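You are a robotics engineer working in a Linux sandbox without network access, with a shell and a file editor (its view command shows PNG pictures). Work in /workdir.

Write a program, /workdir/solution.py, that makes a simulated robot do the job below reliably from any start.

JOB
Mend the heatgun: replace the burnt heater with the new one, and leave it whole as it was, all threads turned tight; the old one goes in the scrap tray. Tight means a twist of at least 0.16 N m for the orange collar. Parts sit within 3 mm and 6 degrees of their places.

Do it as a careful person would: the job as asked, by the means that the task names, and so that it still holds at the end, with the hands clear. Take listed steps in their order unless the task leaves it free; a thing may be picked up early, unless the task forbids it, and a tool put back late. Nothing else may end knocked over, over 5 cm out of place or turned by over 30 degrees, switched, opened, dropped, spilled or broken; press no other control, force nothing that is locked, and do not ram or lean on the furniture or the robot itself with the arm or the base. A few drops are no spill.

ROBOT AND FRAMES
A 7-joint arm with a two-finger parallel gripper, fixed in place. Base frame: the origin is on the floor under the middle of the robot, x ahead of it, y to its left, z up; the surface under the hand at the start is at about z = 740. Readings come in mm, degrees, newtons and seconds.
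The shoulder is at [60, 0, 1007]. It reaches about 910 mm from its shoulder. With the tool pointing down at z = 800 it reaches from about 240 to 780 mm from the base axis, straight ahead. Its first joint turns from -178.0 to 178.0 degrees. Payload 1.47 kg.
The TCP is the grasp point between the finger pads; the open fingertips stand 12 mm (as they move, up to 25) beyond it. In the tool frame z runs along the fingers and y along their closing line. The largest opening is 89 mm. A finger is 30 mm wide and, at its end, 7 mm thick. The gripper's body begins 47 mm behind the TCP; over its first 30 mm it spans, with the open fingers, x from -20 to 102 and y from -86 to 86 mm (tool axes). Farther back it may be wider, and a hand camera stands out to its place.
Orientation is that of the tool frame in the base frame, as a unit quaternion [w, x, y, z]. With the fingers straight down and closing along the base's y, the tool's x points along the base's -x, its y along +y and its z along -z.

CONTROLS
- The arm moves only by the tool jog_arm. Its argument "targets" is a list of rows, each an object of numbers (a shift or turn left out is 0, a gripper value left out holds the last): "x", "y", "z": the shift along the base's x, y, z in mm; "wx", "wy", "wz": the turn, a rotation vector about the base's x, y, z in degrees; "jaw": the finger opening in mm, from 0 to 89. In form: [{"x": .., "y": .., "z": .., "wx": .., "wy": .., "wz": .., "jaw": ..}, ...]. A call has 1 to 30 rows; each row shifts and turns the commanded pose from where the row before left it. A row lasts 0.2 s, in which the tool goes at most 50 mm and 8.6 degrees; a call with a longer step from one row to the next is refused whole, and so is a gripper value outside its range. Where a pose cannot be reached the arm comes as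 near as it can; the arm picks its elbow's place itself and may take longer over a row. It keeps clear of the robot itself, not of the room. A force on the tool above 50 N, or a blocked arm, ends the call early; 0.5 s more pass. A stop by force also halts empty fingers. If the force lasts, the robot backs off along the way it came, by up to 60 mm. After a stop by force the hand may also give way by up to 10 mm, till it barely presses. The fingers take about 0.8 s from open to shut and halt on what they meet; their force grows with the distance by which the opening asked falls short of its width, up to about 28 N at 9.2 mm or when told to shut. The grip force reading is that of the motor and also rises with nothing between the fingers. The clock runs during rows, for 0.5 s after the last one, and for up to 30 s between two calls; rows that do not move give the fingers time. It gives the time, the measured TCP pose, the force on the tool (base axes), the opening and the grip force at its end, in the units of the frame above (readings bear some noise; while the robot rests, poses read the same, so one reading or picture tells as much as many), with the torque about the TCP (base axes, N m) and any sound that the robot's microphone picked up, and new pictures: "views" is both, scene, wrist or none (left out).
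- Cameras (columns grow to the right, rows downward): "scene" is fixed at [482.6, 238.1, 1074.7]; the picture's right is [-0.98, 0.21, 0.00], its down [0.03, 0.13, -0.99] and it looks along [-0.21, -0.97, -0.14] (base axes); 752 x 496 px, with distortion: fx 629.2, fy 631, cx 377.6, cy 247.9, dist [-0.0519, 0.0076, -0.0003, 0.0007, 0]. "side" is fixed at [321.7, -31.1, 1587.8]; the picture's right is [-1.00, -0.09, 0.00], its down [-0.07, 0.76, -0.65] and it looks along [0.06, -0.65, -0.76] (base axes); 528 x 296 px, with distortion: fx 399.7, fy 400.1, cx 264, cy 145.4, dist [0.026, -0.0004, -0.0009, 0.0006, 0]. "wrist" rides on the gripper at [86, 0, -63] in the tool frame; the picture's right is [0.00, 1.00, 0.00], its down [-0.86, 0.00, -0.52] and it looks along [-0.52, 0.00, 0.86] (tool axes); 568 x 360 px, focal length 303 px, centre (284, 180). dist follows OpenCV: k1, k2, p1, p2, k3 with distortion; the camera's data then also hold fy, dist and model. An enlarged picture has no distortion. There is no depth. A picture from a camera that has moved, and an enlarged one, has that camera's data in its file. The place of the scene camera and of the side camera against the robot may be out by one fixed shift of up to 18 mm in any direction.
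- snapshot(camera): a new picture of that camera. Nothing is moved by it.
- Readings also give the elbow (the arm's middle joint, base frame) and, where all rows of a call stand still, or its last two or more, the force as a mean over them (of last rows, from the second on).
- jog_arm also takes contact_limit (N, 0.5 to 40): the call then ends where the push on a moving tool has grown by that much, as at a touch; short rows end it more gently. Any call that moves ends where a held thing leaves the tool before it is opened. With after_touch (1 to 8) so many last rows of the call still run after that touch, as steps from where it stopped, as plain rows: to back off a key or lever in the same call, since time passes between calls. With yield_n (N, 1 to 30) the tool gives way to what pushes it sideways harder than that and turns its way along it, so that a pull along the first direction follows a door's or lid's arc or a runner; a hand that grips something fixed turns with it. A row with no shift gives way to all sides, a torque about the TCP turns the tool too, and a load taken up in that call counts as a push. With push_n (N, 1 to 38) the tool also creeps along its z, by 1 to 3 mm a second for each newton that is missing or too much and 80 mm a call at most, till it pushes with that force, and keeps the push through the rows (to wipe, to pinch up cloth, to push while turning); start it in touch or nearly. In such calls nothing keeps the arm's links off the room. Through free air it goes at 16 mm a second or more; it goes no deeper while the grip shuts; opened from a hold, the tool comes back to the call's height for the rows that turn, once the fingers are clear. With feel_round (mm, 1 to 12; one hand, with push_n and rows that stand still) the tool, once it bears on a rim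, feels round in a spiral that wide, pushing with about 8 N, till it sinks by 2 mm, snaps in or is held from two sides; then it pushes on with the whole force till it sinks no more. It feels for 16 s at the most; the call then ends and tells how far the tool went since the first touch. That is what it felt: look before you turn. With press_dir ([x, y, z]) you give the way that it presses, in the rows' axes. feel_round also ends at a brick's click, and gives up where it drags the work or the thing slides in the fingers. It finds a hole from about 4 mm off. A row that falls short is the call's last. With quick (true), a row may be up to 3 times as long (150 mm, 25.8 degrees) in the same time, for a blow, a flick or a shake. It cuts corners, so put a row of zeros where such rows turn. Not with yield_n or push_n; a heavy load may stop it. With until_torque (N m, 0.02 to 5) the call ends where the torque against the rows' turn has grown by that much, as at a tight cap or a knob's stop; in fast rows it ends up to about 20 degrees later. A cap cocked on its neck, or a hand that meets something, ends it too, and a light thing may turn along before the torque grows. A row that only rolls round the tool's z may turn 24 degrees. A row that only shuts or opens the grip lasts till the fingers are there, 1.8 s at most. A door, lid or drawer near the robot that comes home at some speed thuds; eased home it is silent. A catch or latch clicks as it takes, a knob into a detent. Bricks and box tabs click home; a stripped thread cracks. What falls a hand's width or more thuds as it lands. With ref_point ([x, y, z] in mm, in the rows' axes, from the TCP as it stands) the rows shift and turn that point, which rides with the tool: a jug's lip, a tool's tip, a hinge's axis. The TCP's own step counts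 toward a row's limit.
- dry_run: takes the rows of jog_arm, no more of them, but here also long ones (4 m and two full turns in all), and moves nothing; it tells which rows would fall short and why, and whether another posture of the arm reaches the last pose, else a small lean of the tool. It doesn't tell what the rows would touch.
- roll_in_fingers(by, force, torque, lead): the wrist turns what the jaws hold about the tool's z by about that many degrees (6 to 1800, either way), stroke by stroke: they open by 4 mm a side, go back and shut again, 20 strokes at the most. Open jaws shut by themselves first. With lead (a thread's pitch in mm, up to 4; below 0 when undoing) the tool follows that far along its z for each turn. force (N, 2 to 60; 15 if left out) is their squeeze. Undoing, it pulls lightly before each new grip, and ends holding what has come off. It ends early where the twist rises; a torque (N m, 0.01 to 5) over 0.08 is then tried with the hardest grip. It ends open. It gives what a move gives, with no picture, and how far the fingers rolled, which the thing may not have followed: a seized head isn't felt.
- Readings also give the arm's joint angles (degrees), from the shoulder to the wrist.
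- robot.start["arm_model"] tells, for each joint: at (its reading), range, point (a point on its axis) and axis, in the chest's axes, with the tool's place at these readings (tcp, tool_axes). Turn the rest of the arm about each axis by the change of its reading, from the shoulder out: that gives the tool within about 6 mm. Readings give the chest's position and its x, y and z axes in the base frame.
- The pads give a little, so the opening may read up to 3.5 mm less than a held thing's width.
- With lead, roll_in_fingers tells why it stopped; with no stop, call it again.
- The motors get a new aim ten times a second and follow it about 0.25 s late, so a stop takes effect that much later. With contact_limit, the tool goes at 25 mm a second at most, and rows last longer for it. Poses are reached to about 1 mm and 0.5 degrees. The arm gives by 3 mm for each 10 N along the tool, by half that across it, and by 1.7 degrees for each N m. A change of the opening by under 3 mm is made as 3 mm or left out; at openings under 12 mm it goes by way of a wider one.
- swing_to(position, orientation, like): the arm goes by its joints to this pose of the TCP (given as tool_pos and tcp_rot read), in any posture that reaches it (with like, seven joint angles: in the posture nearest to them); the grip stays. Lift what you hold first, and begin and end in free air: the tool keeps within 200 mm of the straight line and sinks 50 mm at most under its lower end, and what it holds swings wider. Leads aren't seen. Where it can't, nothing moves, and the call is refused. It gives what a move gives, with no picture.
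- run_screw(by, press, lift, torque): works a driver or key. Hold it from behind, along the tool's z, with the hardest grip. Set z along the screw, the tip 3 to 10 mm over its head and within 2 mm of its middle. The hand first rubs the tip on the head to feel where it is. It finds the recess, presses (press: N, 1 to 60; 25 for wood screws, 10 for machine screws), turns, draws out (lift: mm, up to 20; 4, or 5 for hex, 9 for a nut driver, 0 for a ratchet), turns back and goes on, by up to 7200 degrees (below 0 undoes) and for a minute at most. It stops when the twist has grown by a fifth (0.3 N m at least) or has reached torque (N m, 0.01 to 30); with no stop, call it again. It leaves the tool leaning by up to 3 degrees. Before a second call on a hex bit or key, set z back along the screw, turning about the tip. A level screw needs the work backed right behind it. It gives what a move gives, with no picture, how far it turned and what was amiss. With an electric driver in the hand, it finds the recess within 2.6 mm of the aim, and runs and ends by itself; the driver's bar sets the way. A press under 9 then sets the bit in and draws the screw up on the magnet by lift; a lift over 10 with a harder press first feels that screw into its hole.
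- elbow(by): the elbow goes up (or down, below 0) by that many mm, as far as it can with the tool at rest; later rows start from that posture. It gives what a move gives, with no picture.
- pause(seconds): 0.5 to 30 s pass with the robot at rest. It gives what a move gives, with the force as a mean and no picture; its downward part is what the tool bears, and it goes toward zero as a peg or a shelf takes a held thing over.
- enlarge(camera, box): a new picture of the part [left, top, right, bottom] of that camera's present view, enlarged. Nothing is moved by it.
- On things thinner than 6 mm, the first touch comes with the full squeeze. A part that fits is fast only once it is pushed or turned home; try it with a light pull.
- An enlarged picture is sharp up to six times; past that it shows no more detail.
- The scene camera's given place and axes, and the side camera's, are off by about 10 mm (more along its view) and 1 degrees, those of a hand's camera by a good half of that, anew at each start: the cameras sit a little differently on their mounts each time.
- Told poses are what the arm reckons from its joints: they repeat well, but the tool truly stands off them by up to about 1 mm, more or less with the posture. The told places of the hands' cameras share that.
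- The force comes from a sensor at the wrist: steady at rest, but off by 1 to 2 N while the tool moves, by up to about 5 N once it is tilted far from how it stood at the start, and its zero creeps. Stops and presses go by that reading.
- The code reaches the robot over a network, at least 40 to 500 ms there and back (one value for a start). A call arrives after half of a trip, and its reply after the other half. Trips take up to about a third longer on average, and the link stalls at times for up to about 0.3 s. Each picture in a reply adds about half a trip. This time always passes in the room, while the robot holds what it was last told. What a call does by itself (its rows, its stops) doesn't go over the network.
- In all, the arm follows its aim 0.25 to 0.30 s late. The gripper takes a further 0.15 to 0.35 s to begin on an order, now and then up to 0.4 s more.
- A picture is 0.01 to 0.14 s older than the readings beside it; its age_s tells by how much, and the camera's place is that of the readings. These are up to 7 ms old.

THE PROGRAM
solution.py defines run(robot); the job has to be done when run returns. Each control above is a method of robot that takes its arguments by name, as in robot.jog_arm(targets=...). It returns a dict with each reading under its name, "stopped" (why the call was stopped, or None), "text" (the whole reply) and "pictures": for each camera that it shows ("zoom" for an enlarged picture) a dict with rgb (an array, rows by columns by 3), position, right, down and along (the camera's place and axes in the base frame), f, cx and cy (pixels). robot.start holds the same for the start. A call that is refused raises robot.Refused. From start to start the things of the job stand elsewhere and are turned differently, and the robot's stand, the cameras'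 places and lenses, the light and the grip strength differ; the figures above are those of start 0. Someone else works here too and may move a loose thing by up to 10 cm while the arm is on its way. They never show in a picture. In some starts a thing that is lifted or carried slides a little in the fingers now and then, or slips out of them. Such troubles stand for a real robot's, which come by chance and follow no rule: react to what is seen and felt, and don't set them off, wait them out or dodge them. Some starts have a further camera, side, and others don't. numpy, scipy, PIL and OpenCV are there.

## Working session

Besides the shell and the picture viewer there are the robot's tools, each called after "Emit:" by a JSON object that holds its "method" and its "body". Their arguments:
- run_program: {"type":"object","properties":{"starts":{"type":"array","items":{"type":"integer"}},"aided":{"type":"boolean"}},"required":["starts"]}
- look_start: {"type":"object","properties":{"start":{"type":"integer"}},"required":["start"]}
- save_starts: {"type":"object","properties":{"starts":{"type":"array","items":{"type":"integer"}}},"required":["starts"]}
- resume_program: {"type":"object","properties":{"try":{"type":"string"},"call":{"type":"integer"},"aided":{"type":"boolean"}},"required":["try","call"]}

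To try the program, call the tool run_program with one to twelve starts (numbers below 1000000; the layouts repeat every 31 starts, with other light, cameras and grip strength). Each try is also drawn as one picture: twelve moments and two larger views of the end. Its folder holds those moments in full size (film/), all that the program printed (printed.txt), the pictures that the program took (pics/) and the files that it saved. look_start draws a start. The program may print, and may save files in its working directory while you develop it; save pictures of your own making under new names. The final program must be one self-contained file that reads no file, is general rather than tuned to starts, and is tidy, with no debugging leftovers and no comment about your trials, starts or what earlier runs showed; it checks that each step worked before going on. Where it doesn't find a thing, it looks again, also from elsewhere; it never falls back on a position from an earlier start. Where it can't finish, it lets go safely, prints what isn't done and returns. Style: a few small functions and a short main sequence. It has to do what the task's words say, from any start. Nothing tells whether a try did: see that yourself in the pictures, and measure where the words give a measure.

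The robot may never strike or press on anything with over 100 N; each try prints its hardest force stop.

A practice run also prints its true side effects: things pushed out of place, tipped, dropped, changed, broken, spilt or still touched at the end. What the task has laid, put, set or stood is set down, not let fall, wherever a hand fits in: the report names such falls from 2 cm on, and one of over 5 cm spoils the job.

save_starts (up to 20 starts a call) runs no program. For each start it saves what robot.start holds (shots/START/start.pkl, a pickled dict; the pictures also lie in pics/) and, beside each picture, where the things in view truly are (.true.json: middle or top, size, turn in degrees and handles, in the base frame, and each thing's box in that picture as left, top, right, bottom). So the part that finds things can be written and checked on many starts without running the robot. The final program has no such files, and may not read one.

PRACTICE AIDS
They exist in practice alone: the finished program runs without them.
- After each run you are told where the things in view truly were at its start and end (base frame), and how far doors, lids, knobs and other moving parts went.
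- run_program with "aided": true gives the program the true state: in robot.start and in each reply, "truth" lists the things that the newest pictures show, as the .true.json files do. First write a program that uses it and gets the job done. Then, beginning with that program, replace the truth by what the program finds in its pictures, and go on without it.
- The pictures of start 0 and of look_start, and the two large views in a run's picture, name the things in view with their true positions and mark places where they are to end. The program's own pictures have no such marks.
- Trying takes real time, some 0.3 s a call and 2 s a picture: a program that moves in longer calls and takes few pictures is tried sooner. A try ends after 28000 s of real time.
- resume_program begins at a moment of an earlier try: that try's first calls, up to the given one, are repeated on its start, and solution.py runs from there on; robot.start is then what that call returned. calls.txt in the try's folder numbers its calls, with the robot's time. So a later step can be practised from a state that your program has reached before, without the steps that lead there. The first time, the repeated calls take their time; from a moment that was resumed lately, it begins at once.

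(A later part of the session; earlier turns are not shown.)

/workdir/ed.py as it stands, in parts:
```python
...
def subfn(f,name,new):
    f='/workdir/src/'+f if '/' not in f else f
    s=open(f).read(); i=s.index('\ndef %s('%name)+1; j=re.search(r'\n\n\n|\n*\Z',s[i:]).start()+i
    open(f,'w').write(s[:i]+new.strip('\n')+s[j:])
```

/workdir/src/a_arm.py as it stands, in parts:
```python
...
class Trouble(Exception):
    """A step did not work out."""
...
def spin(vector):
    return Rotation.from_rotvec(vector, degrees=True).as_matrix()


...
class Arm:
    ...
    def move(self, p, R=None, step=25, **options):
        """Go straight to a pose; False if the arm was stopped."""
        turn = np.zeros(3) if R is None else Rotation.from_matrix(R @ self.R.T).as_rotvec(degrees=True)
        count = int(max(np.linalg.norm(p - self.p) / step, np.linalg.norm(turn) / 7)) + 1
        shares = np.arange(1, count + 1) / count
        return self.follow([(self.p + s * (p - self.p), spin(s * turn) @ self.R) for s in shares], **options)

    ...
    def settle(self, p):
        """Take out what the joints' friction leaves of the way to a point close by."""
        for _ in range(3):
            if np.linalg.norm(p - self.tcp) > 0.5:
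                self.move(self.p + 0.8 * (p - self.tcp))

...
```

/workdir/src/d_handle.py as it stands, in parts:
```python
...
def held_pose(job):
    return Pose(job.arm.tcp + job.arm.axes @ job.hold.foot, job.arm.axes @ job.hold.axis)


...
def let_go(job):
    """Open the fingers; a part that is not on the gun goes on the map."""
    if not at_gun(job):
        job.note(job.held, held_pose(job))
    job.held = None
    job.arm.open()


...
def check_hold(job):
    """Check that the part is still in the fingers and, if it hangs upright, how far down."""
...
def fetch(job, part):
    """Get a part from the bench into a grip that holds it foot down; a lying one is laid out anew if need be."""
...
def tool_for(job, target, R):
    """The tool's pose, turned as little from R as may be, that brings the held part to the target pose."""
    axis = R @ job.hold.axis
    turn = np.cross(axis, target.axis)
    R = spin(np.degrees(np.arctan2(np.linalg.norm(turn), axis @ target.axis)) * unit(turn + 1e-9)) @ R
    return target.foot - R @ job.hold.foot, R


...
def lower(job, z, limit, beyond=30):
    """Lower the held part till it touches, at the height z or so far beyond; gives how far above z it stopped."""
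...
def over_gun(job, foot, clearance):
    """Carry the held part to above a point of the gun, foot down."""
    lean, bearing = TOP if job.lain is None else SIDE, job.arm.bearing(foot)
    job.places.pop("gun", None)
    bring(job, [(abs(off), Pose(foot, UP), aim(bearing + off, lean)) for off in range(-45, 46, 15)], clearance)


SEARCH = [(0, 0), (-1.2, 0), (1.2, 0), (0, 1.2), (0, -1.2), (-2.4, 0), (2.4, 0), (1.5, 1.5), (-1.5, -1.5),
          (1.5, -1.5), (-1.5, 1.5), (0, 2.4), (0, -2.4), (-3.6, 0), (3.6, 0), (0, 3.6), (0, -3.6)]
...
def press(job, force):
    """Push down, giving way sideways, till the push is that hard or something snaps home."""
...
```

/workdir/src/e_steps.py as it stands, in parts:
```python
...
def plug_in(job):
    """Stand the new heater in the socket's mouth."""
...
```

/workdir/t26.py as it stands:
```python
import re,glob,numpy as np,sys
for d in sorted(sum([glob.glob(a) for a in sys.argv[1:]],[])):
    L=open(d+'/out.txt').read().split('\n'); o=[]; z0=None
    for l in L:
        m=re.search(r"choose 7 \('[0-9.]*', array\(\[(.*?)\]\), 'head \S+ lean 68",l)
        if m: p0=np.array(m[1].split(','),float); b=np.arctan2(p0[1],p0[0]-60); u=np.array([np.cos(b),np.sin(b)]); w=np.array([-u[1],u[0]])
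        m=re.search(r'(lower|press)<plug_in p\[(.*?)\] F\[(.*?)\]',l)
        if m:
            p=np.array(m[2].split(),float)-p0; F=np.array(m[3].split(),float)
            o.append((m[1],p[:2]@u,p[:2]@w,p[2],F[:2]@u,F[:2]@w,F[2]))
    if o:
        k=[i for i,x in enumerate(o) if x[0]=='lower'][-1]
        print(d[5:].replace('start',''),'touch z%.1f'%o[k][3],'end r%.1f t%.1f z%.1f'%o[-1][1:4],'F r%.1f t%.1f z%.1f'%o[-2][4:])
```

```bash
cd /workdir && cat src/c_bench.py src/d_handle.py
```

```text
# ---------------------------------------------------------------- the bench as it is known

CELL, CELLS = 3.0, 400   # the map of the bench, centred on the gun
MATCH = 0.27             # least score of a part that counts as seen


class Job:
    """The arm, its camera, and what has been learnt about the bench."""

    def __init__(self, robot):
        self.robot, self.arm = robot, Arm(robot)
        self.lens = {key: robot.start["pictures"]["wrist"][key] for key in ("f", "cx", "cy")}
        self.wood, self.mount = None, np.zeros(6)
        self.gun = self.handle = self.tray = self.board = self.bare = None
        self.places = {}               # a part and its pose, by its name or as what is on the "gun"
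        self.held = self.hold = None   # the part in the fingers, and its pose in the tool's axes
        self.lain = None               # the tool's axes against the heading of a part that was taken lying

    def look(self, point=None, reach=60):
        """The hand camera's whole view, or an enlarged one that reaches so far round a point."""
        if point is None:
            picture = self.robot.snapshot(camera="wrist")["pictures"]["wrist"]
        else:
            x, y, depth = CAMERA_AXES.T @ (self.arm.axes.T @ (point - self.arm.tcp) - CAMERA) - self.mount[:3]
            centre, scale = np.array([self.lens["cx"], self.lens["cy"]]), self.lens["f"] / max(depth, 50)
            half = centre * np.clip(reach * scale / centre[1], 0.17, 1)
            pixel = np.clip(centre + scale * np.array([x, y]), half, 2 * centre - half)
            box = np.r_[pixel - half, pixel + half].astype(int).tolist()
            picture = self.robot.enlarge(camera="wrist", box=box)["pictures"]["zoom"]
        return View(picture, wood_colour(picture["rgb"]) if self.wood is None else self.wood, self.mount)

    def overlook(self, point, distance=400):
        """The whole view from high above a point of the bench."""
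        arm = self.arm
        R = aim(min(arm.bearing(point), MAST - 5), np.clip(arm.radius(point) / 18 - 8, 14, 40))
        camera = at(point, TABLE) - distance * R @ CAMERA_AXES @ unit([0, -0.12, 1])
        p = camera - R @ CAMERA
        arm.travel(arm.polar(min(arm.bearing(p), MAST - 5), np.clip(arm.radius(p), 400, 740), max(p[2], HIGH)), R)
        return self.look()

    def lookouts(self, first):
        """Views of the place where a thing is expected, and then of the whole bench."""
        yield self.overlook(first)
        bearing = self.arm.bearing(self.gun)
        for distance, radii in ((480, (620,)), (380, (760, 480))):
            for radius in radii:
                for turn in (0, -22, 22):
                    yield self.overlook(self.arm.polar(bearing + turn, radius, TABLE), distance)

    def note(self, part, pose):
        """Put a part on the map, in place of whatever was thought to be there."""
        self.places = {name: place for name, place in self.places.items()
                       if np.linalg.norm((middle(*place) - middle(part, pose))[:2]) > 15}
        self.places[part.name] = part, pose

    def cells(self, points):
        return (points[..., :2] - self.gun[:2]) @ spin(self.handle * UP)[:2, :2] / CELL + CELLS / 2

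    def on_gun(self, along, across):
        """The point of the bench that lies so far along the gun's handle, and so far behind it."""
        offset = np.stack([along, across, 0 * along], axis=-1)
        return at(self.gun, TABLE) + offset @ spin(self.handle * UP).T

    def grid(self):
        steps = (np.arange(CELLS) - CELLS / 2) * CELL
        return self.on_gun(*np.meshgrid(steps, steps))

    def heights(self, without=None):
        """The height of all known things over the map of the bench."""
        heights = TABLE + self.board

        def stamp(points, top):
            mask = np.zeros(heights.shape, np.uint8)
            cv2.fillConvexPoly(mask, cv2.convexHull(np.round(self.cells(points)).astype(np.int32)), 1)
            heights[mask > 0] = np.maximum(heights[mask > 0], top)

        for start, end, half, top in GUN_BLOCKS:
            stamp(self.on_gun(np.array([start, start, end, end]), np.array([-half, half, -half, half])), TABLE + top)
        stamp(self.gun[:2] + 30 * RING, SOCKET)
        if self.tray is not None:
            stamp(self.tray, TABLE + 4)
            for side in zip(self.tray, np.roll(self.tray, 1, axis=0)):
                stamp(np.array(side), TRAY_RIM)
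        for part, pose in self.places.values():
            for band in part.bands * (part is not without):
                stamp(rims(band, pose), rims(band, pose)[:, 2].max())
        return heights


def find_gun(job):
    """Look along the bench for the orange collar; gives its middle."""
    arm = job.arm
    bearing = min(arm.bearing(arm.p), MAST - 8)
    arm.go(at(arm.p, HIGH + 135), jaw=89)
    arm.go(arm.polar(bearing, 450, HIGH + 135))
    for turn in (0, 30, -30, 60, -60):
        if bearing + turn < MAST:
            arm.cross(arm.polar(bearing + turn, 500, HIGH + 215), aim(bearing + turn, 33))
            view = job.look()
            job.wood = wood_colour(view.picture["rgb"])
            for blob in view.blobs("orange")[:3]:
                point = view.points(centre_of(blob), SOCKET)
                pose, score = fit(job.look(point, 70), COLLAR, Pose(at(point, COLLAR.seat), UP), FLAT)
                if score > MATCH and arm.radius(point) < 760:
                    return at(pose.foot, SOCKET)
    raise Trouble("the gun was not found")


def seated(job, part):
    return Pose(at(job.gun, part.seat), UP)


def calibrate(job):
    """Sight the collar from all round; that tells both where the gun is and how the camera sits on the hand."""
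    def misses(x):
        errors = [x[:3] / 20, x[3:6] / 2]
        for view, seen in sightings:
            view.remount(x[:6])
            error = (at(x[6:], centre[2]) - view.eye) @ view.axes - seen
            errors.append(error - 0.8 * unit(seen) * (error @ unit(seen)))   # distances are the least sure
        return np.concatenate(errors)

    arm, sightings = job.arm, []
    bearing, radius = arm.bearing(job.gun), arm.radius(job.gun)
    for short, height, turn, lean in ((60, 100, 0, 30), (110, 0, 95, TOP), (20, -50, 100, TOP), (-25, -50, 0, TOP),
                                      (20, -50, -100, TOP), (110, 0, -95, TOP), (90, -30, 0, TOP), (150, 0, 0, 35)):
        arm.go(arm.polar(bearing, radius - short, HIGH + height), aim(bearing + turn, lean))
        centre = middle(COLLAR, seated(job, COLLAR))
        view = job.look(centre, 55)
        pose, score = fit(view, COLLAR, seated(job, COLLAR), [*view.axes.T[:2], 2 * unit(centre - view.eye)])
        if score > MATCH:
            sightings.append((view, (middle(COLLAR, pose) - view.eye) @ view.axes))
            x = least_squares(misses, np.r_[job.mount, job.gun[:2]], loss="soft_l1", f_scale=0.5).x
            job.mount, job.gun = x[:6], at(x[6:], SOCKET)
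    if len(sightings) < 6 or np.percentile(abs(misses(x)), 80) > 1.2:
        job.mount = np.zeros(6)
        raise Trouble("the views of the collar do not agree")


def outermost(job):
    """The outermost part that is seen on the gun, if there is any, and its pose."""
    job.arm.travel(job.gun + 135 * UP, aim(job.arm.bearing(job.gun), TOP), jaw=70)
    view = job.look(job.gun + 30 * UP, 55)
    job.places.pop("gun", None)
    for rivals in ((COLLAR,), (STACK,), (SPACER,), (SLEEVE, OLD, NEW)):
        pose, score, part = max(((*fit(view, part, seated(job, part), FLAT), part) for part in rivals),
                                key=lambda x: x[1])
        if score > MATCH and np.linalg.norm((pose.foot - job.gun)[:2]) < 7:
            job.places["gun"] = (BARREL, seated(job, BARREL)) if part is COLLAR else (part, pose)
            return job.places["gun"]
    return None, None


def seen_as(job, view, colours):
    """The cells of the map that show one of these colours."""
    mask = sum(view.colour(name) for name in colours)
    return cv2.remap(mask, view.pixels(job.grid()).astype(np.float32), None, cv2.INTER_LINEAR) > 0.5


def map_bench(job):
    """Map the gun's handle, the leaflet's board behind it, the bare bench and the tray."""
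    outward = level(job.arm.bearing(job.gun))
    views = [job.overlook(job.gun + offset * outward, 520) for offset in (110, -170)]
    if job.handle is None:
        job.handle = handle_in(job, views[0])
        low = np.any([seen_as(job, view, ["wood", "red", "orange"]) for view in views], axis=0)
        low[:CELLS // 2 + int(50 / CELL)] = True
        board = 1 - cv2.medianBlur(low.astype(np.uint8), 3)
        board = cv2.morphologyEx(board, cv2.MORPH_CLOSE, np.ones((3, 3)))
        board = cv2.morphologyEx(board, cv2.MORPH_OPEN, cv2.getStructuringElement(cv2.MORPH_ELLIPSE, (17, 17)))
        job.board = np.minimum(2.2 * CELL * np.cumsum(board, axis=0), 270)
    job.bare = np.any([seen_as(job, view, ["wood"]) for view in views], axis=0)
    for corners in map(tray_in, views):
        job.tray = job.tray if corners is None else corners


def handle_in(job, view):
    """The heading of the gun's teal handle."""
    teal = view.points(np.argwhere(view.colour("teal") > 0.5)[:, ::-1], TABLE + 55) - job.gun
    teal = teal[abs(np.hypot(*teal.T[:2]) - 85) < 35]
    if len(teal) < 100:
        raise Trouble("the gun's handle was not found")
    return heading_of(np.median(teal, axis=0))


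def tray_in(view):
    """The corners of the scrap tray's rim, if the view shows all of it."""
    for blob in view.blobs("red")[:2]:
        box = cv2.minAreaRect(view.points(blob, TRAY_RIM - 3)[:, :2].astype(np.float32))
        if np.allclose(sorted(box[1]), (110, 150), atol=16):
            return cv2.boxPoints(box)
    return None


def find_tray(job):
    first = job.on_gun(np.array(250), np.array(0)) if job.tray is None else at(job.tray.mean(axis=0), TABLE)
    for view in job.lookouts(first):
        job.tray = tray_in(view)
        if job.tray is not None:
            return at(job.tray.mean(axis=0), TABLE + 4)
    raise Trouble("the scrap tray was not found")


def candidates(job, view, colour):
    """The points of the bench that show a colour, but for those behind the gun's axis or the leaflet."""
    for pixel in map(centre_of, view.blobs(colour)):
        point = view.points(pixel, TABLE + 25)
        column, row = np.clip(job.cells(point).astype(int), 0, CELLS - 1)
        ray = np.array([view.points(pixel, z) for z in np.linspace(SOCKET, SOCKET + 70, 8)])
        if job.board[row, column] < 120 and np.linalg.norm((ray - job.gun)[:, :2], axis=1).min() > 20:
            yield point


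def spot(job, part, view, expected):
    """The part's pose, if it rests on the bench within this view. Others of its colour go on the map as well."""
    colour = part.bands[0][3]
    alike = [other for other in LOOSE if other.bands[0][3] == colour]
    for point in sorted(candidates(job, view, colour), key=lambda point: np.linalg.norm(point - expected)):
        close = job.look(point, 90)
        pose, score, found = max(((*resting_pose(close, other, point), other) for other in alike), key=lambda x: x[1])
        if score > MATCH:
            if found in (SLEEVE, SPACER) and not standing(pose) and pose.axis @ (pose.foot - job.arm.shoulder) < 0:
                pose = Pose(pose.foot + length(found) * pose.axis, -pose.axis)   # either end will do as its foot
            job.note(found, pose)
            if found is part:
                return pose
    return None


def find(job, part):
    """Look for a part where it was last, and then elsewhere."""
    known = job.places.pop(part.name, None)
    expected = middle(*known) if known else job.on_gun(np.array(150), np.array(20))
    for view in job.lookouts(expected):
        pose = spot(job, part, view, expected)
        if pose:
            return pose
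    raise Trouble(f"the {part.name} was not found")


def free_spot(job, room, wish):
    """The bare, well reached point of the bench that is nearest to the wish and has this much room."""
    grid = job.grid()
    free = job.bare & (job.heights() < TABLE + 1)
    space = CELL * cv2.distanceTransform(cv2.medianBlur(free.astype(np.uint8), 3), cv2.DIST_L2, 3)
    x, y = (grid - job.arm.shoulder).transpose(2, 0, 1)[:2]
    reached = (abs(np.hypot(x, y) - 530) < 130) & (np.degrees(np.arctan2(y, x)) < MAST - 1)
    cost = np.linalg.norm(grid - at(wish, TABLE), axis=2) + 10 * np.maximum(room - space, 0) + 1e4 * ~reached
    row, column = np.unravel_index(cost.argmin(), cost.shape)
    if space[row, column] < 45:
        raise Trouble("there is no free place on the bench")
    return grid[row, column]


def hand_points(opening):
    """Points that fill the hand, in the tool's axes."""
    inner, tip = opening / 2, fingertip(opening)
    blocks = [(-38, 38, 0, 50, -200, -77), (-58, -38, 0, 15, -130, -85), (64, 104, 0, 20, -85, -45),
              (-130, 50, 0, 70, -290, -215), (-20, 20, 0, inner + 42, -77, -47),
              (-15, 15, inner, inner + 7, tip - 22, tip), (-15, 15, inner, inner + 15, tip - 45, tip - 22),
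              (-18, 18, inner, inner + 30, -47, tip - 45)]
    points = np.vstack([np.stack(np.meshgrid(*[np.linspace(a, b, int((b - a) / 9) + 2) for a, b in
                                               np.reshape(block, (3, 2))]), axis=-1).reshape(-1, 3)
                        for block in blocks])
    return np.vstack([points, points * [1, -1, 1]])


def approach(p, R):
    """The point from which the hand comes in to a pose near the bench."""
    return p + 70 * unit(UP - R[:, 2])


def choose(job, options, without=None):
    """The cheapest of the options (cost, p, R, opening, ...) that is in reach and clear of things, or None."""
    arm, heights = job.arm, job.heights(without)
    maps = [cv2.dilate(heights, np.ones((size, size))) for size in (3, 9)]
    best, lowest = None, np.inf
    for option in sorted(options, key=lambda option: option[0]):
        cost, p, R, opening = option[:4]
        near = approach(p, R)
        if cost >= lowest:
            break
        if abs(wrap(facing(R) - arm.bearing(p))) < 160 and arm.reaches(p, R) and arm.reaches(near, R):
            path = np.vstack([np.linspace(p, near, 4), np.linspace(near, arm.above(near, R), 5)[1:]])
            points = (path[:, None] + hand_points(opening) @ R.T).reshape(-1, 3)
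            column, row = np.clip(np.round(job.cells(points)).astype(int), 0, CELLS - 1).T
            clear, roomy = [(points[:, 2] - ground[row, column]).min() > 1 for ground in maps]
            if clear and cost + 3 * (not roomy) < lowest:
                best, lowest = option, cost + 3 * (not roomy)
    return best


# ---------------------------------------------------------------- taking

def held_pose(job):
    return Pose(job.arm.tcp + job.arm.axes @ job.hold.foot, job.arm.axes @ job.hold.axis)


def set_hold(job, pose):
    arm = job.arm
    job.hold = Pose((pose.foot - arm.tcp) @ arm.axes, pose.axis @ arm.axes)


def close_on(job, part, pose, width):
    """Shut the fingers on a part; they must stop at its width."""
    arm = job.arm
    if abs(arm.jaw(0) - width + 1) > 3.5:
        arm.jaw(min(width + 18, 89))
        raise Trouble(f"the fingers did not close on the {part.name}")
    job.held, job.lain = part, None if standing(pose) else spin(-heading_of(pose.axis) * UP) @ arm.axes
    job.places.pop(part.name, None)
    closing = arm.axes[:, 1]
    set_hold(job, Pose(pose.foot - closing * ((middle(part, pose) - arm.tcp) @ closing), pose.axis))


def at_gun(job):
    return np.linalg.norm((held_pose(job).foot - job.gun)[:2]) < 20


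def let_go(job):
    """Open the fingers; a part that is not on the gun goes on the map."""
    if not at_gun(job):
        job.note(job.held, held_pose(job))
    job.held = None
    job.arm.open()


def see_hold(job, view, part, pose):
    """Whether the fingers are seen to hold this part, in this pose or slid down from it; notes where it is."""
    score = matcher(view, IN_HAND.get(part.name, part), job.arm.tcp, 1.5)
    slid = [Pose(pose.foot - slide * pose.axis, pose.axis) for slide in range(45)]
    scores = np.array([score(pose) for pose in slid])
    if scores.max() < MATCH:
        return False
    job.held = part
    set_hold(job, slid[scores.argmax()] if scores.argmax() > 3 and scores.max() > 1.12 * scores[0] else pose)
    return True


def check_hold(job):
    """Check that the part is still in the fingers and, if it hangs upright, how far down."""
    part, pose = job.held, held_pose(job)
    if job.arm.width < EMPTY:
        raise Trouble(f"the {part.name} slipped out of the fingers")
    if standing(pose):
        view = job.look(middle(part, pose), 55)
        if not see_hold(job, view, part, pose) and part is STACK:
            top = Pose(pose.foot + (SPACER.seat - SLEEVE.seat) * pose.axis, pose.axis)
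            if see_hold(job, view, SPACER, top) or see_hold(job, view, SLEEVE, pose):
                raise Trouble("the sleeve and the spacer came apart")


def take_upright(job, part, foot):
    """Come down on a standing part and grip it."""
    arm = job.arm
    arm.go(at(foot, arm.p[2]), jaw=part.width + 18)
    if not arm.move(foot + part.grip * UP, step=5, contact_limit=6):
        raise Trouble(f"the fingers met the {part.name} too early")
    arm.settle(foot + part.grip * UP)
    close_on(job, part, Pose(foot, UP), part.width)


def look_again(job, part, pose):
    """The pose of a part on the bench as seen from close by."""
    pose, score = fit(job.look(middle(part, pose), 60), part, pose, FLAT, [] if standing(pose) else [UP])
    if score < 0.8 * MATCH:
        raise Trouble(f"the {part.name} is not where it was")
    return pose


def lying_grasp(job, part, pose, cost, turn, lean, raised):
    """The option of taking a lying part, turned so far from its axis, with the fingertips just clear of the bench."""
    heading = heading_of(pose.axis) + turn
    R, lengthwise = aim(heading, lean), 45 < abs(turn) < 135
    width = length(part) if lengthwise else part.width
    pad = np.array([[x, 0, fingertip(width) - z] for x in range(-15, 16, 3) for z in range(0, 30, 2)]) @ R.T
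    tips = pad[pad[:, 2] < pad[:, 2].min() + 12].mean(axis=0)
    centre = pose.foot + (0.5 if lengthwise else 0.57) * length(part) * pose.axis
    p = at(centre - tips, TABLE + 2.5 + raised - pad[:, 2].min())
    twist = abs(wrap(heading - job.arm.bearing(p)))
    return cost + raised / 2 + twist / 60, p, R, min(width + 18, 89), width, (cost, turn, lean, raised)


ANY_GRASP = [(lean / 20 + abs(skew) / 4 + 2 * (turn % 180 > 0), turn + skew, lean)
             for turn in (0, 90, 180, -90) for skew in (0, -7, 7, -14, 14)[:3 if turn % 180 else 5]
             for lean in range(0, 56, 5)]


def plan_grasp(job, part, pose, upending):
    """The best way to take a lying part, or None; upending, it must be the one that stands it up from the side."""
    grasps = [(0, 0, SIDE - 90 - part.lying[1])] if upending else ANY_GRASP
    return choose(job, [lying_grasp(job, part, pose, *grasp, raised) for grasp in grasps for raised in (0, 4.5)], part)


def pick_up_standing(job, part, pose):
    arm = job.arm
    plan = choose(job, [(abs(off) / 20, pose.foot + part.grip * UP, aim(arm.bearing(pose.foot) + off, TOP),
                         part.width + 18) for off in range(-90, 91, 15)], part)
    if plan is None:
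        raise Trouble(f"the {part.name} cannot be reached")
    arm.travel(pose.foot + max(length(part) + 45, 100) * UP, plan[2], jaw=70)
    take_upright(job, part, look_again(job, part, pose).foot)


def pick_up(job, part, pose, upending=False):
    """Take a part that stands or lies on the bench."""
    if standing(pose):
        return pick_up_standing(job, part, pose)
    arm, plan = job.arm, plan_grasp(job, part, pose, upending)
    if plan is None:
        raise Trouble(f"the {part.name} cannot be reached")
    arm.travel(approach(*plan[1:3]), plan[2], jaw=89)
    pose = look_again(job, part, pose)
    _, p, R, opening, width, (_, turn, _, _) = lying_grasp(job, part, pose, *plan[-1])
    arm.go(approach(p, R), R, jaw=opening)
    if not arm.move(p, step=4, contact_limit=5) and arm.tcp[2] > p[2] + 4:
        raise Trouble(f"the fingers met the {part.name} too early")
    axis = spin((turn - 90 * round(turn / 90)) * UP) @ pose.axis   # the closing fingers square it
    close_on(job, part, Pose(middle(part, pose) - length(part) / 2 * axis, axis), width)


def fetch(job, part):
    """Get a part from the bench into a grip that holds it foot down; a lying one is laid out anew if need be."""
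    arm = job.arm
    for _ in range(3):
        pose = find(job, part)
        if standing(pose) or plan_grasp(job, part, pose, True):
            return pick_up(job, part, pose, True)
        pick_up(job, part, pose)
        spots = [free_spot(job, 85, arm.polar(arm.bearing(job.gun) + turn, 440, TABLE)) for turn in (0, -20, 20)]
        ways = [way for centre in spots for way in ways_down(job, centre, 60) if plan_grasp(job, part, way[1], True)]
        set_down(job, bring(job, ways, 45))
    raise Trouble(f"the {part.name} could not be turned upright")


# ---------------------------------------------------------------- placing

def tool_for(job, target, R):
    """The tool's pose, turned as little from R as may be, that brings the held part to the target pose."""
    axis = R @ job.hold.axis
    turn = np.cross(axis, target.axis)
    R = spin(np.degrees(np.arctan2(np.linalg.norm(turn), axis @ target.axis)) * unit(turn + 1e-9)) @ R
    return target.foot - R @ job.hold.foot, R


def bring(job, ways, clearance):
    """Carry the held part to above its pose in the best of the ways (cost, pose, R); gives that pose."""
    arm = job.arm
    best = choose(job, [(cost, *tool_for(job, pose, R), arm.width + 16, pose) for cost, pose, R in ways])
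    if best is None:
        raise Trouble(f"there is no way to place the {job.held.name}")
    _, p, R, _, target = best
    arm.travel(approach(p + clearance * UP, R), R)
    check_hold(job)
    arm.go(target.foot + clearance * UP - R @ job.hold.foot, step=15)
    return target


def lower(job, z, limit, beyond=30):
    """Lower the held part till it touches, at the height z or so far beyond; gives how far above z it stopped."""
    arm = job.arm
    end = arm.tcp[2] + z - held_pose(job).foot[2]
    if arm.p[2] < end + 12 or arm.move(at(arm.p, end + 10), step=5, contact_limit=limit):
        arm.move(at(arm.p, end - beyond), step=2, contact_limit=limit)
    return arm.tcp[2] - end


def ways_down(job, centre, spread=180):
    """The ways (cost, pose, R) to put the held part down on a point. A heater held upright is laid over."""
    part, ways = job.held, []
    for off in range(-spread, spread + 1, 15):
        cost, heading = abs(off) / 30, job.arm.bearing(centre) + off
        if job.lain is not None:
            ways.append((cost, lying(part, centre, heading), spin(heading * UP) @ job.lain))
        elif part in (OLD, NEW):
            for lean in (60, 50, 40, 30):
                foot = centre + 33 * level(heading) + 8.5 * np.sin(np.radians(lean)) * UP
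                ways.append((cost - lean / 8, Pose(foot, -aim(heading, lean)[:, 2]), aim(heading, TOP + lean)))
        else:
            ways.append((cost, Pose(centre, UP), aim(heading, TOP)))
    return ways


def set_down(job, target):
    """Lower the held part to its target on the bench, and let go once it bears."""
    if lower(job, target.foot[2], 3) > (7 if target.axis[2] > 0.99 else 15):
        raise Trouble(f"something is in the way of the {job.held.name}")
    let_go(job)


def set_aside(job):
    """Put the held part on a free place of the bench."""
    arm, ways = job.arm, []
    for rank, (turn, radius) in enumerate(((18, 560), (0, 440), (-20, 440), (20, 440))):
        centre = free_spot(job, 80, arm.polar(arm.bearing(job.gun) + turn, radius, TABLE))
        ways += [(cost + 4 * rank, pose, R) for cost, pose, R in ways_down(job, centre)]
    set_down(job, bring(job, ways, 45))


def over_gun(job, foot, clearance):
    """Carry the held part to above a point of the gun, foot down."""
    lean, bearing = TOP if job.lain is None else SIDE, job.arm.bearing(foot)
    job.places.pop("gun", None)
    bring(job, [(abs(off), Pose(foot, UP), aim(bearing + off, lean)) for off in range(-45, 46, 15)], clearance)


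SEARCH = [(0, 0), (-1.2, 0), (1.2, 0), (0, 1.2), (0, -1.2), (-2.4, 0), (2.4, 0), (1.5, 1.5), (-1.5, -1.5),
          (1.5, -1.5), (-1.5, 1.5), (0, 2.4), (0, -2.4), (-3.6, 0), (3.6, 0), (0, 3.6), (0, -3.6)]


def feel_down(job, foot, limit, slack, beyond):
    """Lower the held part till its foot is at a point; where it is stopped short, try a little to each side."""
    arm = job.arm
    frame = spin(arm.bearing(foot) * UP)[:, :2]
    for number, offset in enumerate(SEARCH):
        if number % 6 == 3:
            check_hold(job)
        arm.settle(at(foot + frame @ offset - arm.axes @ job.hold.foot, arm.tcp[2]))
        if lower(job, foot[2], limit, beyond) < slack:
            return
        arm.move(arm.p + 3 * UP)
    raise Trouble(f"the {job.held.name} does not go down")


def press(job, force):
    """Push down, giving way sideways, till the push is that hard or something snaps home."""
    arm = job.arm
    rest, bottom = arm.force, arm.tcp[2] - 14
    for _ in range(30):
        push = arm.force - rest
        if push[2] > force or arm.tcp[2] < bottom or not arm.move(arm.p + at(0.3 * push, -2)):
            break
        if "snap" in str(arm.heard):
            break
    arm.move(arm.tcp, step=4)


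def holds_fast(job):
    """Pull lightly on what the fingers hold till it either resists or follows, and come back."""
    arm = job.arm
    start, height, rest = arm.p, arm.tcp[2], arm.force[2]
    for pull in (3.5, 6, 8.5, 11):
        arm.move(start + pull * UP, step=2)
        follows = arm.tcp[2] > height + 2
        if follows or rest - arm.force[2] > 3:
            break
    arm.move(start, step=2)
    return not follows
```

```bash
cd /workdir && cat src/e_steps.py && cat ex/h.py
```

```text
# ---------------------------------------------------------------- the collar

def collar_pose(job, turn, back=8):
    R = aim(job.arm.bearing(job.gun) + turn, SIDE)
    return at(job.gun, SOCKET + 10.5) - back * R[:, 2], R


def stroke(job, start, end, rise=(0, 0), **guards):
    """Swing the hand round the gun's axis; gives the turn at which it stopped."""
    count = int(abs(end - start) / 7.6) + 1
    poses = [collar_pose(job, turn) for turn in np.linspace(start, end, count + 1)[1:]]
    job.arm.follow([(p + z * UP, R) for (p, R), z in zip(poses, np.linspace(*rise, count))], **guards)
    return wrap(facing(job.arm.R) - job.arm.bearing(job.gun))


def collar_height(job):
    """How far the collar stands above its tight place, as seen from beside the gun."""
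    arm = job.arm
    sideways = level(arm.bearing(job.gun) + 90)
    pose, score = fit(job.look(job.gun, 50), COLLAR, Pose(job.gun - 6 * UP, UP), [sideways, UP])
    if score < MATCH:
        raise Trouble("the collar is not on the gun")
    return pose.foot[2] - COLLAR.seat


def reach_collar(job):
    arm = job.arm
    p, R = collar_pose(job, 0, 95)
    arm.travel(p + 20 * UP, R, jaw=74)
    if not arm.move(collar_pose(job, 0)[0], step=5, contact_limit=8):
        raise Trouble("the fingers met the gun beside the collar")


def leave_collar(job, turn):
    job.arm.jaw(74)
    stroke(job, turn, 0)
    job.arm.go(collar_pose(job, 0, 95)[0] + 20 * UP, step=15)


def grip_collar(job, jaw=0):
    if abs(job.arm.jaw(jaw) - COLLAR.width) > 3.5:
        raise Trouble("the fingers did not close on the collar")


def unscrew_collar(job):
    """Turn the collar, a quarter turn at a time, till it lifts freely."""
    reach_collar(job)
    turn = 0
    for _ in range(30):
        turn = stroke(job, turn, -45)
        grip_collar(job)
        if not holds_fast(job):
            return leave_collar(job, turn)
        turn = stroke(job, turn, 45, (0, 0.5))
        job.arm.jaw(74)
    raise Trouble("the collar does not come loose")


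def twist(job, turn):
    """Turn the collar on by single degrees till the twist is firm; gives the twist and the hand's turn."""
    arm = job.arm
    turn = stroke(job, turn, 15)
    rest = arm.torque[2]
    grip_collar(job)
    rest = max(rest, arm.torque[2])
    for _ in range(12):
        turn = stroke(job, turn, turn - 1)
        if arm.torque[2] - rest > FIRM:
            break
    return arm.torque[2] - rest, turn


def tighten_collar(job):
    """Run the collar down with a light grip, which slips before the thread is strained, and make it tight."""
    arm = job.arm
    reach_collar(job)
    turn = 0
    for _ in range(36):
        turn = stroke(job, turn, 45)
        grip_collar(job, COLLAR.width - 5)
        turn = stroke(job, turn, -45, (-1, -1.5), until_torque=0.55)
        stopped, loaded = arm.stopped, arm.torque[2]
        arm.jaw(74)
        if stopped or loaded - arm.torque[2] > 0.15:
            torque, turn = twist(job, turn)
            if torque > FIRM:
                leave_collar(job, turn)
                if collar_height(job) > 3:
                    unscrew_collar(job)
                    raise Trouble("the collar jammed before it was down")
                return print(f"The collar is tight: {torque:.2f} N m.")
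            arm.jaw(74)
    raise Trouble("the collar does not get tight")


# ---------------------------------------------------------------- the steps

def find_the_work(job):
    job.gun = find_gun(job)
    calibrate(job)
    map_bench(job)
    find(job, NEW)


def lift_off(job):
    """Ease the held part loose in small steps, so that it does not wedge, and draw it up clear of the gun."""
    arm, part = job.arm, job.held
    top = arm.p + (SOCKET + 85 - part.seat) * UP
    for _ in range(7):
        arm.move(arm.p + 2 * UP)
    if not arm.move(top, step=5, contact_limit=8):
        lower(job, part.seat, 4)
        let_go(job)
        raise Trouble(f"the {part.name} does not come off")


def take_off(job, part):
    take_upright(job, part, seated(job, part).foot)
    lift_off(job)
    set_aside(job)


def strip_gun(job):
    """Undo the collar and stand all that covers the heater on the bench."""
    if outermost(job)[0] is BARREL:
        unscrew_collar(job)
    while (part := outermost(job)[0]) is not OLD:
        if part in (None, NEW):
            raise Trouble("the parts on the gun are not made out")
        take_off(job, part)


def pull_old_heater(job):
    arm = job.arm
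    take_upright(job, OLD, seated(job, OLD).foot - 4 * UP)
    set_hold(job, seated(job, OLD))
    start = arm.tcp[2]
    while arm.tcp[2] < start + 6 and arm.p[2] < start + 36 and arm.move(arm.p + 3 * UP):
        pass
    arm.move(arm.tcp)
    if holds_fast(job):
        let_go(job)
        raise Trouble("the burnt heater is still in its socket")
    lift_off(job)
    del job.places["gun"]


def lay_in_tray(job):
    """Lay the held part in the scrap tray, once the tray is seen to be still under it."""
    for _ in range(3):
        target = bring(job, ways_down(job, find_tray(job)), 55)
        floor = job.heights() == TABLE + 4
        if (floor & seen_as(job, job.look(), ["wood"])).sum() < 0.1 * floor.sum():
            return set_down(job, target)
    raise Trouble("the scrap tray is not where it was")


def scrap_old_heater(job):
    if outermost(job)[0] is OLD:
        pull_old_heater(job)
    for _ in range(3):
        if job.held:
            lay_in_tray(job)
        find_tray(job)
        pose = find(job, OLD)
        if cv2.pointPolygonTest(job.tray, middle(OLD, pose)[:2].tolist(), True) > 8:
            return
        pick_up(job, OLD, pose)
    raise Trouble("the burnt heater does not stay in the tray")


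def plug_in(job):
    """Stand the new heater in the socket's mouth."""
    fetch(job, NEW)
    over_gun(job, job.gun, 12)
    check_hold(job)
    job.arm.settle(tool_for(job, Pose(job.gun + 6 * UP, UP), job.arm.R)[0])
    lower(job, SOCKET, 2, 5)
    press(job, 12)
    if held_pose(job).foot[2] > SOCKET - 2:
        raise Trouble("the new heater does not enter the socket")
    let_go(job)


def fit_new_heater(job):
    arm = job.arm
    if outermost(job)[0] is not NEW:
        plug_in(job)
        if outermost(job)[0] is not NEW:
            raise Trouble("the new heater is not on the gun")
    take_upright(job, NEW, seated(job, NEW).foot + 5 * UP)
    press(job, 42)
    if not holds_fast(job):
        raise Trouble("the new heater is not fast")
    arm.settle(at(job.gun, arm.tcp[2]))
    let_go(job)


def put_on(job, part, under):
    """Fetch a part and lower it onto the gun, first over the top that is seen there and then along the axis."""
    fetch(job, part)
    entry = at(under.foot, SOCKET + (58 if part is SPACER else 38))
    over_gun(job, entry, SOCKET + 87 - entry[2])
    feel_down(job, entry, 4, 3, 0)
    feel_down(job, seated(job, part).foot, 7, 8 if part is BARREL else 5, 10)
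    let_go(job)


def cover_heater(job):
    """Put the sleeve, the spacer and the barrel back; each is seen to sit before the next one follows."""
    for _ in range(6):
        top, pose = outermost(job)
        if top is BARREL:
            return
        if top is SPACER:
            take_off(job, SPACER)
        elif top is NEW:
            put_on(job, STACK if STACK.name in job.places else SLEEVE, pose)
        elif top in (SLEEVE, STACK):
            put_on(job, SPACER if top is SLEEVE else BARREL, pose)
    raise Trouble("the parts do not sit on the gun as they should")


STEPS = [("find the gun", find_the_work),
         ("take the collar, the barrel, the spacer and the sleeve off", strip_gun),
         ("put the burnt heater in the scrap tray", scrap_old_heater),
         ("fit the new heater", fit_new_heater),
         ("put the sleeve, the spacer and the barrel back", cover_heater),
         ("tighten the collar", tighten_collar)]


def look_for_fallen(job, part, point):
    view = job.overlook(point, 480)
    if not spot(job, part, view, point) and part is STACK:
        spot(job, SLEEVE, view, point)


def free_hand(job):
    """After a mishap: back away and look the bench over; set aside what is held, or see where it fell."""
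    arm, part = job.arm, job.held
    lost = part and arm.jaw(0) < EMPTY
    if lost or not part:
        job.held = None
        arm.open()
    elif at_gun(job):
        lift_off(job)
    arm.rise()
    if lost:
        look_for_fallen(job, part, held_pose(job).foot)
    if job.held:
        map_bench(job)
        set_aside(job)


def persevere(job, step):
    """Do a step, with a few fresh tries; False if it stays undone."""
    for tries in range(6):
        try:
            if tries:
                free_hand(job)
            if tries < 5:
                step(job)
                return True
        except (Trouble, job.robot.Refused) as trouble:
            print(f"Trouble: {trouble}.")
    return False


def back_off(job):
    """Take the hand clear; whatever it still holds is first lowered till it bears."""
    try:
        if job.held:
            lower(job, TABLE, 3)
            let_go(job)
        job.arm.rise()
    except (Trouble, job.robot.Refused) as trouble:
        print(f"Trouble: {trouble}.")


def run(robot):
    job, left = Job(robot), list(STEPS)
    while left and persevere(job, left[0][1]):
        left.pop(0)
    back_off(job)
    print(f"Not done: {'; '.join(name for name, _ in left)}." if left else "The heatgun is mended.")


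# ======== development harness
import pickle as _pk, traceback as _tb, sys as _sys
np.set_printoptions(precision=1,suppress=True,linewidth=200)
_out=open('out.txt','w'); _S=dict(n=0,truth={},t=0,job=None,pic=0)
def _log(*a): print(*a,file=_out,flush=True)
class _Spy:
    def __init__(s,r): s._r=r; s.start=r.start; s.Refused=r.Refused
    def __getattr__(s,n):
        f=getattr(s._r,n)
        def g(**k):
            _S['n']+=1
            try: r=f(**k)
            except s.Refused as e: _log('   #%d %s REFUSED %s'%(_S['n'],n,e)); raise
            if r.get('truth'):
                _S['now']={t['name']:t for t in r['truth']}; _S['truth'].update(_S['now'])
            if 'time_s' in r:
                _S['t']=r['time_s']; fr=_sys._getframe(1); names=[]
                while fr and len(names)<3:
                    nm=fr.f_code.co_name
                    if nm not in ('follow','<genexpr>','move','go','w','<lambda>'): names.append(nm)
                    fr=fr.f_back
                _log('   #%d %.0fs %s p%s F%s Tz%.2f w%.1f q%s %s %s %s'%(_S['n'],r['time_s'],'<'.join(names[:2]),np.array(r['tool_pos']),np.array(r['wrist_force']),r['ft_torque'][2],r['grip_width'],str([round(q) for q in r['joint angles']]).replace(' ',''),('STOP '+r['stopped'][:110]) if r['stopped'] else '',('HEARD '+str(r['heard'])) if r.get('heard') else '',r.get('hardest press of base, trunk or arm so far','')))
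            return r
        return g
_TN={'new heater':'heater','burnt heater':'burnt heater','collar':'orange collar','sleeve with the spacer':'brown sleeve','barrel with the collar':'steel barrel','sleeve':'brown sleeve','spacer':'blue spacer','barrel':'steel barrel'}
_fit=fit
def fit(view,part,pose,*a,**k):
    p,s=_fit(view,part,pose,*a,**k); t=_S.get('now',{}).get(_TN.get(part.name)); e=''
    if t:
        c=p.foot+t['size'][2]/2*p.axis; e='ERR %s tilt %.1f/%s'%(c-t['centre'],np.degrees(np.arccos(p.axis[2])),t['tilt'])
    im=view.picture['rgb'][:,:,::-1].copy()
    for c,px,n,sp in outline(view,part,p):
        for q in px[::2]: cv2.circle(im,(int(q[0]*16),int(q[1]*16)),12,(0,255,0),-1,cv2.LINE_AA,4)
    _S['pic']+=1; cv2.imwrite('fit%03d.jpg'%_S['pic'],im)
    _log('  fit%03d #%d %s %s s%.2f foot%s moved%s turn%.1f %s axis%s'%(_S['pic'],_S['n'],_sys._getframe(1).f_code.co_name,part.name,s,p.foot,p.foot-pose.foot,np.degrees(np.arccos(min(1,p.axis@pose.axis))),e,100*p.axis))
    return p,s
_outermost=outermost
def outermost(job):
    r=_outermost(job); _log('  outermost',r[0] and (r[0].name,r[1].foot-job.gun)); return r
_choose=choose
def choose(job,options,without=None):
    b=_choose(job,options,without)
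    if len(options)!=2 or _sys._getframe(2).f_code.co_name=='pick_up': _log('  choose',len(options),b and ('%.1f'%b[0],b[1],'head %.0f lean %.0f'%(wrap(heading_of(b[2][:,1])+90-job.arm.bearing(b[1])),np.degrees(np.arctan2(b[2][2,0],-b[2][2,2]))),b[3:5]))
    return b
_T=Trouble.__init__
def _ti(s,*a): _log('TROUBLE',type(s).__name__,*a); _T(s,*a)
Trouble.__init__=_ti
def _wrap(name,f):
    def w(job):
        _S['job']=job; _log('STEP',name,'call',_S['n'],'t',_S['t']); f(job)
        if name.startswith('find'):
            _log('  gun',job.gun,'mount',job.mount,'handle %.0f'%job.handle,'tray',job.tray is not None and job.tray.mean(0))
            cv2.imwrite('map.png',np.dstack([job.bare*120,np.clip((job.heights()-TABLE)*3,0,255),job.board*.9])[::-1].astype(np.uint8))
        _log('  state',_S['n'],{k:(v['centre'],v['tilt']) for k,v in _S['truth'].items() if 'centre' in v and k!='leaflet'})
    return name,w
STEPS=[_wrap(*s) for s in STEPS]
_run=run
def run(robot):
    try: _run(_Spy(robot))
    except Exception: _log(_tb.format_exc()); print('CRASH',_tb.format_exc()[-300:])

_check_hold=check_hold
def check_hold(job):
    old=job.hold; _check_hold(job); held=held_pose(job)
    t=_S.get('now',{}).get(_TN.get(job.held.name)); e=''
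    if t: e='ERR %s tilt %.1f/%s'%(held.foot+t['size'][2]/2*held.axis-t['centre'],np.degrees(np.arccos(held.axis[2])),t['tilt'])
    d=np.linalg.norm(old.foot-job.hold.foot)
    _log('  check_hold','SLID %.0f'%d if d>1 else '',job.held.name,e)
_see_hold=see_hold
def see_hold(job,view,part,pose):
    r=_see_hold(job,view,part,pose); sc=matcher(view,IN_HAND.get(part.name,part),job.arm.tcp,1.5)
    _log('  see_hold',part.name,r if r else 'UNSEEN','%.2f'%sc(held_pose(job)),held_pose(job).foot-pose.foot); return r
```

```bash
cd /workdir && cat ex/p3.py | head -60; ls -d runs/03[7-9]* runs/04* 2>/dev/null; cat sum.sh; grep -n -B14 -A6 "does not enter" runs/037_3125*/out.txt | cut -c1-220
```

```text
def run(robot):
    a=A(robot); a.show=lambda tag='':None; G=np.array([a.p[0],a.p[1],860.]); F0=np.array(a.r['wrist_force']); R0=a.R
    def t(tag): 
        o=[]
        for n in ('orange collar','steel barrel','blue spacer'):
            x=find(a.r,n)
            if x: o.append('%s t%s'%(np.array(x['centre'])-[round(G[0]),round(G[1]),0],x['tilt']))
        print(tag,a.mp-[round(G[0]),round(G[1]),0],a.r['wrist_force']-F0,*o,(a.r['stopped'] or '')[:20],a.r.get('heard') or '')
    for tw in (0,4,-4,8,-8,12,-12,0,16,-16):
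        a.go([G[0],G[1],938],v=5); a.go(None,rz(tw)@R0)
        a.go([G[0],G[1],896],v=5,contact_limit=7,views='scene'); t(tw)
runs/037_start3101
runs/037_start3107
runs/037_start3113
runs/037_start3119
runs/037_start3125
runs/037_start3131
runs/037_start3137
runs/037_start3143
runs/037_start3149
runs/037_start3156
runs/037_start3175
runs/037_start3187
runs/038_start3107
runs/039_start3137
runs/040_start3107
runs/041_start3137
# sum.sh runs... : what is worth a look in each run
for d in "$@"; do echo "== $d  lowers $(grep -c 'lower<feel_down.*STOP' $d/out.txt)"
grep -h "TROUBLE\|SLID\|UNSEEN\|REFUSED\|thud\|crack\|blocked\|passed its limit\|left the tool\|Traceback${X:+\|$X}" $d/out.txt | sed 's/q\[[-0-9,]*\]//; s/  */ /g' | cut -c1-${W:-170}
donegrep: runs/037_3125*/out.txt: No such file or directory
```

```bash
cd /workdir && grep -n -B16 -A6 "does not enter" runs/037_start3125/out.txt | sed 's/q\[[-0-9,]*\]//; s/  */ /g' | cut -c1-200; python3 t26.py 'runs/037*' | cut -c1-200
```

```text
294- #260 435s travel<bring p[178.8 571.5 942.5] F[-0.3 -0.4 -0.4] Tz-0.03 w21.8 
295- see_hold new heater True 0.53 [0. 0. 0.]
296- check_hold new heater 
297- #262 437s bring<over_gun p[187.1 609.7 884.5] F[-0.5 -0.4 0.1] Tz-0.05 w21.8 
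298- see_hold new heater True 0.53 [0. 0. 0.]
299- check_hold new heater 
300- #264 438s settle<plug_in p[186.8 610.2 880.9] F[-0.5 -0.4 0. ] Tz-0.05 w21.8 
301- #265 439s settle<plug_in p[187. 610.5 878.1] F[-0.6 -0.6 -0.1] Tz-0.06 w21.8 
302- #266 440s settle<plug_in p[187.7 609.4 877.6] F[-0.2 -0.4 -0.3] Tz-0.01 w21.8 
303- #267 442s lower<plug_in p[187.9 609.4 872.2] F[ 0.6 -1.7 -1. ] Tz-0.06 w21.8 STOP stopped in row 5: the force on the tool changed by as much as was asked; the commanded pose now lies on the ro 
304- #268 442s press<plug_in p[186.2 609.9 873.1] F[-1.4 -1.6 3.4] Tz-0.01 w21.8 
305- #269 443s press<plug_in p[186.1 609.8 873. ] F[-0.8 -1.5 4.8] Tz-0.01 w21.8 
306- #270 444s press<plug_in p[186.1 609.9 873. ] F[-0.7 -3.8 7.8] Tz0.00 w21.8 
307- #271 445s press<plug_in p[186. 609.6 872.8] F[-0.3 -2.4 9.9] Tz-0.02 w21.8 
308- #272 446s press<plug_in p[186. 609.5 872.7] F[-0.5 -3.5 12.6] Tz-0.02 w21.8 
309- #273 447s press<plug_in p[185.7 609.4 873.2] F[ 0.7 -0.6 1.1] Tz-0.05 w21.8 
310:TROUBLE Trouble the new heater does not enter the socket
311- #274 448s jaw<free_hand p[185.7 609.4 873.2] F[ 1.4 -0.8 0.5] Tz-0.06 w21.8 
312- #275 449s lift_off<free_hand p[184.7 609.5 875.1] F[-0.4 -0.4 -0.3] Tz-0.06 w21.8 
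313- #276 450s lift_off<free_hand p[185.3 609.5 877.3] F[-0.4 -0.4 -0.4] Tz-0.05 w21.8 
314- #277 451s lift_off<free_hand p[185.3 609.4 879.4] F[-0.4 -0.4 -0.4] Tz-0.05 w21.8 
315- #278 452s lift_off<free_hand p[185.5 609.4 881. ] F[-0.3 -0.5 -0.6] Tz-0.03 w21.8 
316- #279 453s lift_off<free_hand p[185.3 609.5 883.2] F[-0.4 -0.5 -0.4] Tz-0.04 w21.8 
037_3101 touch z-1.3 end r0.1 t-0.0 z-4.8 F r-2.4 t-0.5 z13.4
037_3107 touch z-1.3 end r-0.3 t-0.1 z-4.9 F r-2.5 t0.1 z12.9
037_3113 touch z-3.3 end r-0.0 t0.1 z-7.2 F r-2.4 t-0.6 z15.8
037_3119 touch z-2.2 end r-0.4 t0.2 z-5.5 F r-2.0 t0.8 z13.4
037_3125 touch z-0.5 end r-0.9 t-0.8 z-4.0 F r-3.6 t-1.6 z11.2
037_3131 touch z-2.6 end r0.1 t1.0 z-6.6 F r-1.5 t0.8 z12.3
037_3137 touch z-1.0 end r-0.5 t0.2 z-5.0 F r-1.5 t-0.9 z12.5
037_3143 touch z-3.6 end r0.4 t-0.1 z-6.9 F r0.4 t0.3 z11.3
037_3149 touch z-3.2 end r-0.4 t-0.4 z-6.3 F r-1.4 t-0.0 z11.5
037_3156 touch z-2.9 end r0.3 t-0.3 z-7.0 F r-2.0 t-0.1 z13.9
037_3175 touch z-2.2 end r-0.9 t-0.1 z-6.2 F r-4.0 t0.3 z12.6
037_3187 touch z-0.6 end r-0.2 t-0.2 z-4.8 F r-1.4 t0.4 z12.9
```

```bash
cd /workdir && rm -rf src_v3 && cp -r src src_v3 && python3 - <<'EOF'
import sys; sys.path.insert(0,'/workdir')
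from ed import *
subfn('e_steps.py','plug_in','''def plug_in(job):
    """Stand the new heater in the socket's mouth; where it meets the rim, try a little to each side."""
    arm = job.arm
    fetch(job, NEW)
    over_gun(job, job.gun, 12)
    for mouth in around(job, job.gun)[:7]:
        check_hold(job)
        arm.settle(tool_for(job, Pose(mouth + 6 * UP, UP), arm.R)[0])
        lower(job, SOCKET, 2, 5)
        press(job, 12)
        if held_pose(job).foot[2] < SOCKET - 2:
            return let_go(job)
        arm.move(arm.p + 6 * UP)
    raise Trouble("the new heater does not enter the socket")
''')
subfn('d_handle.py','feel_down','''def around(job, point):
    """A point and those close around it, in the order in which they are tried."""
    return point + np.array(SEARCH) @ spin(job.arm.bearing(point) * UP).T[:2]


def feel_down(job, foot, limit, slack, beyond):
    """Lower the held part till its foot is at a point; where it is stopped short, try a little to each side."""
    arm = job.arm
    for number, point in enumerate(around(job, foot)):
        if number % 6 == 3:
            check_hold(job)
        arm.settle(at(point - arm.axes @ job.hold.foot, arm.tcp[2]))
        if lower(job, foot[2], limit, beyond) < slack:
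            return
        arm.move(arm.p + 3 * UP)
    raise Trouble(f"the {job.held.name} does not go down")
''')
EOF
diff -r src_v3 src; sh mk.sh ex/h.py; python3 - <<'EOF'
import numpy as np,sys
sys.path.insert(0,'/workdir')
import importlib.util,os
os.chdir('/tmp')
s=importlib.util.spec_from_file_location('s','/workdir/solution.py'); m=importlib.util.module_from_spec(s); s.loader.exec_module(m)
class J:
    class arm:
        bearing=staticmethod(lambda p:70.)
p=np.array([1.,2,3]); fr=m.spin(70*m.UP)[:,:2]
print(np.abs(m.around(J,p)-np.array([p+fr@o for o in m.SEARCH])).max())
EOF
```

```text
diff -r src_v3/d_handle.py src/d_handle.py
220a221,225
> def around(job, point):
>     """A point and those close around it, in the order in which they are tried."""
>     return point + np.array(SEARCH) @ spin(job.arm.bearing(point) * UP).T[:2]
> 
> 
224,225c229
<     frame = spin(arm.bearing(foot) * UP)[:, :2]
<     for number, offset in enumerate(SEARCH):
---
>     for number, point in enumerate(around(job, foot)):
228c232
<         arm.settle(at(foot + frame @ offset - arm.axes @ job.hold.foot, arm.tcp[2]))
---
>         arm.settle(at(point - arm.axes @ job.hold.foot, arm.tcp[2]))
diff -r src_v3/e_steps.py src/e_steps.py
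175c175,176
<     """Stand the new heater in the socket's mouth."""
---
>     """Stand the new heater in the socket's mouth; where it meets the rim, try a little to each side."""
>     arm = job.arm
178,184c179,187
<     check_hold(job)
<     job.arm.settle(tool_for(job, Pose(job.gun + 6 * UP, UP), job.arm.R)[0])
<     lower(job, SOCKET, 2, 5)
<     press(job, 12)
<     if held_pose(job).foot[2] > SOCKET - 2:
<         raise Trouble("the new heater does not enter the socket")
<     let_go(job)
---
>     for mouth in around(job, job.gun)[:7]:
>         check_hold(job)
>         arm.settle(tool_for(job, Pose(mouth + 6 * UP, UP), arm.R)[0])
>         lower(job, SOCKET, 2, 5)
>         press(job, 12)
>         if held_pose(job).foot[2] < SOCKET - 2:
>             return let_go(job)
>         arm.move(arm.p + 6 * UP)
>     raise Trouble("the new heater does not enter the socket")
0.0
```

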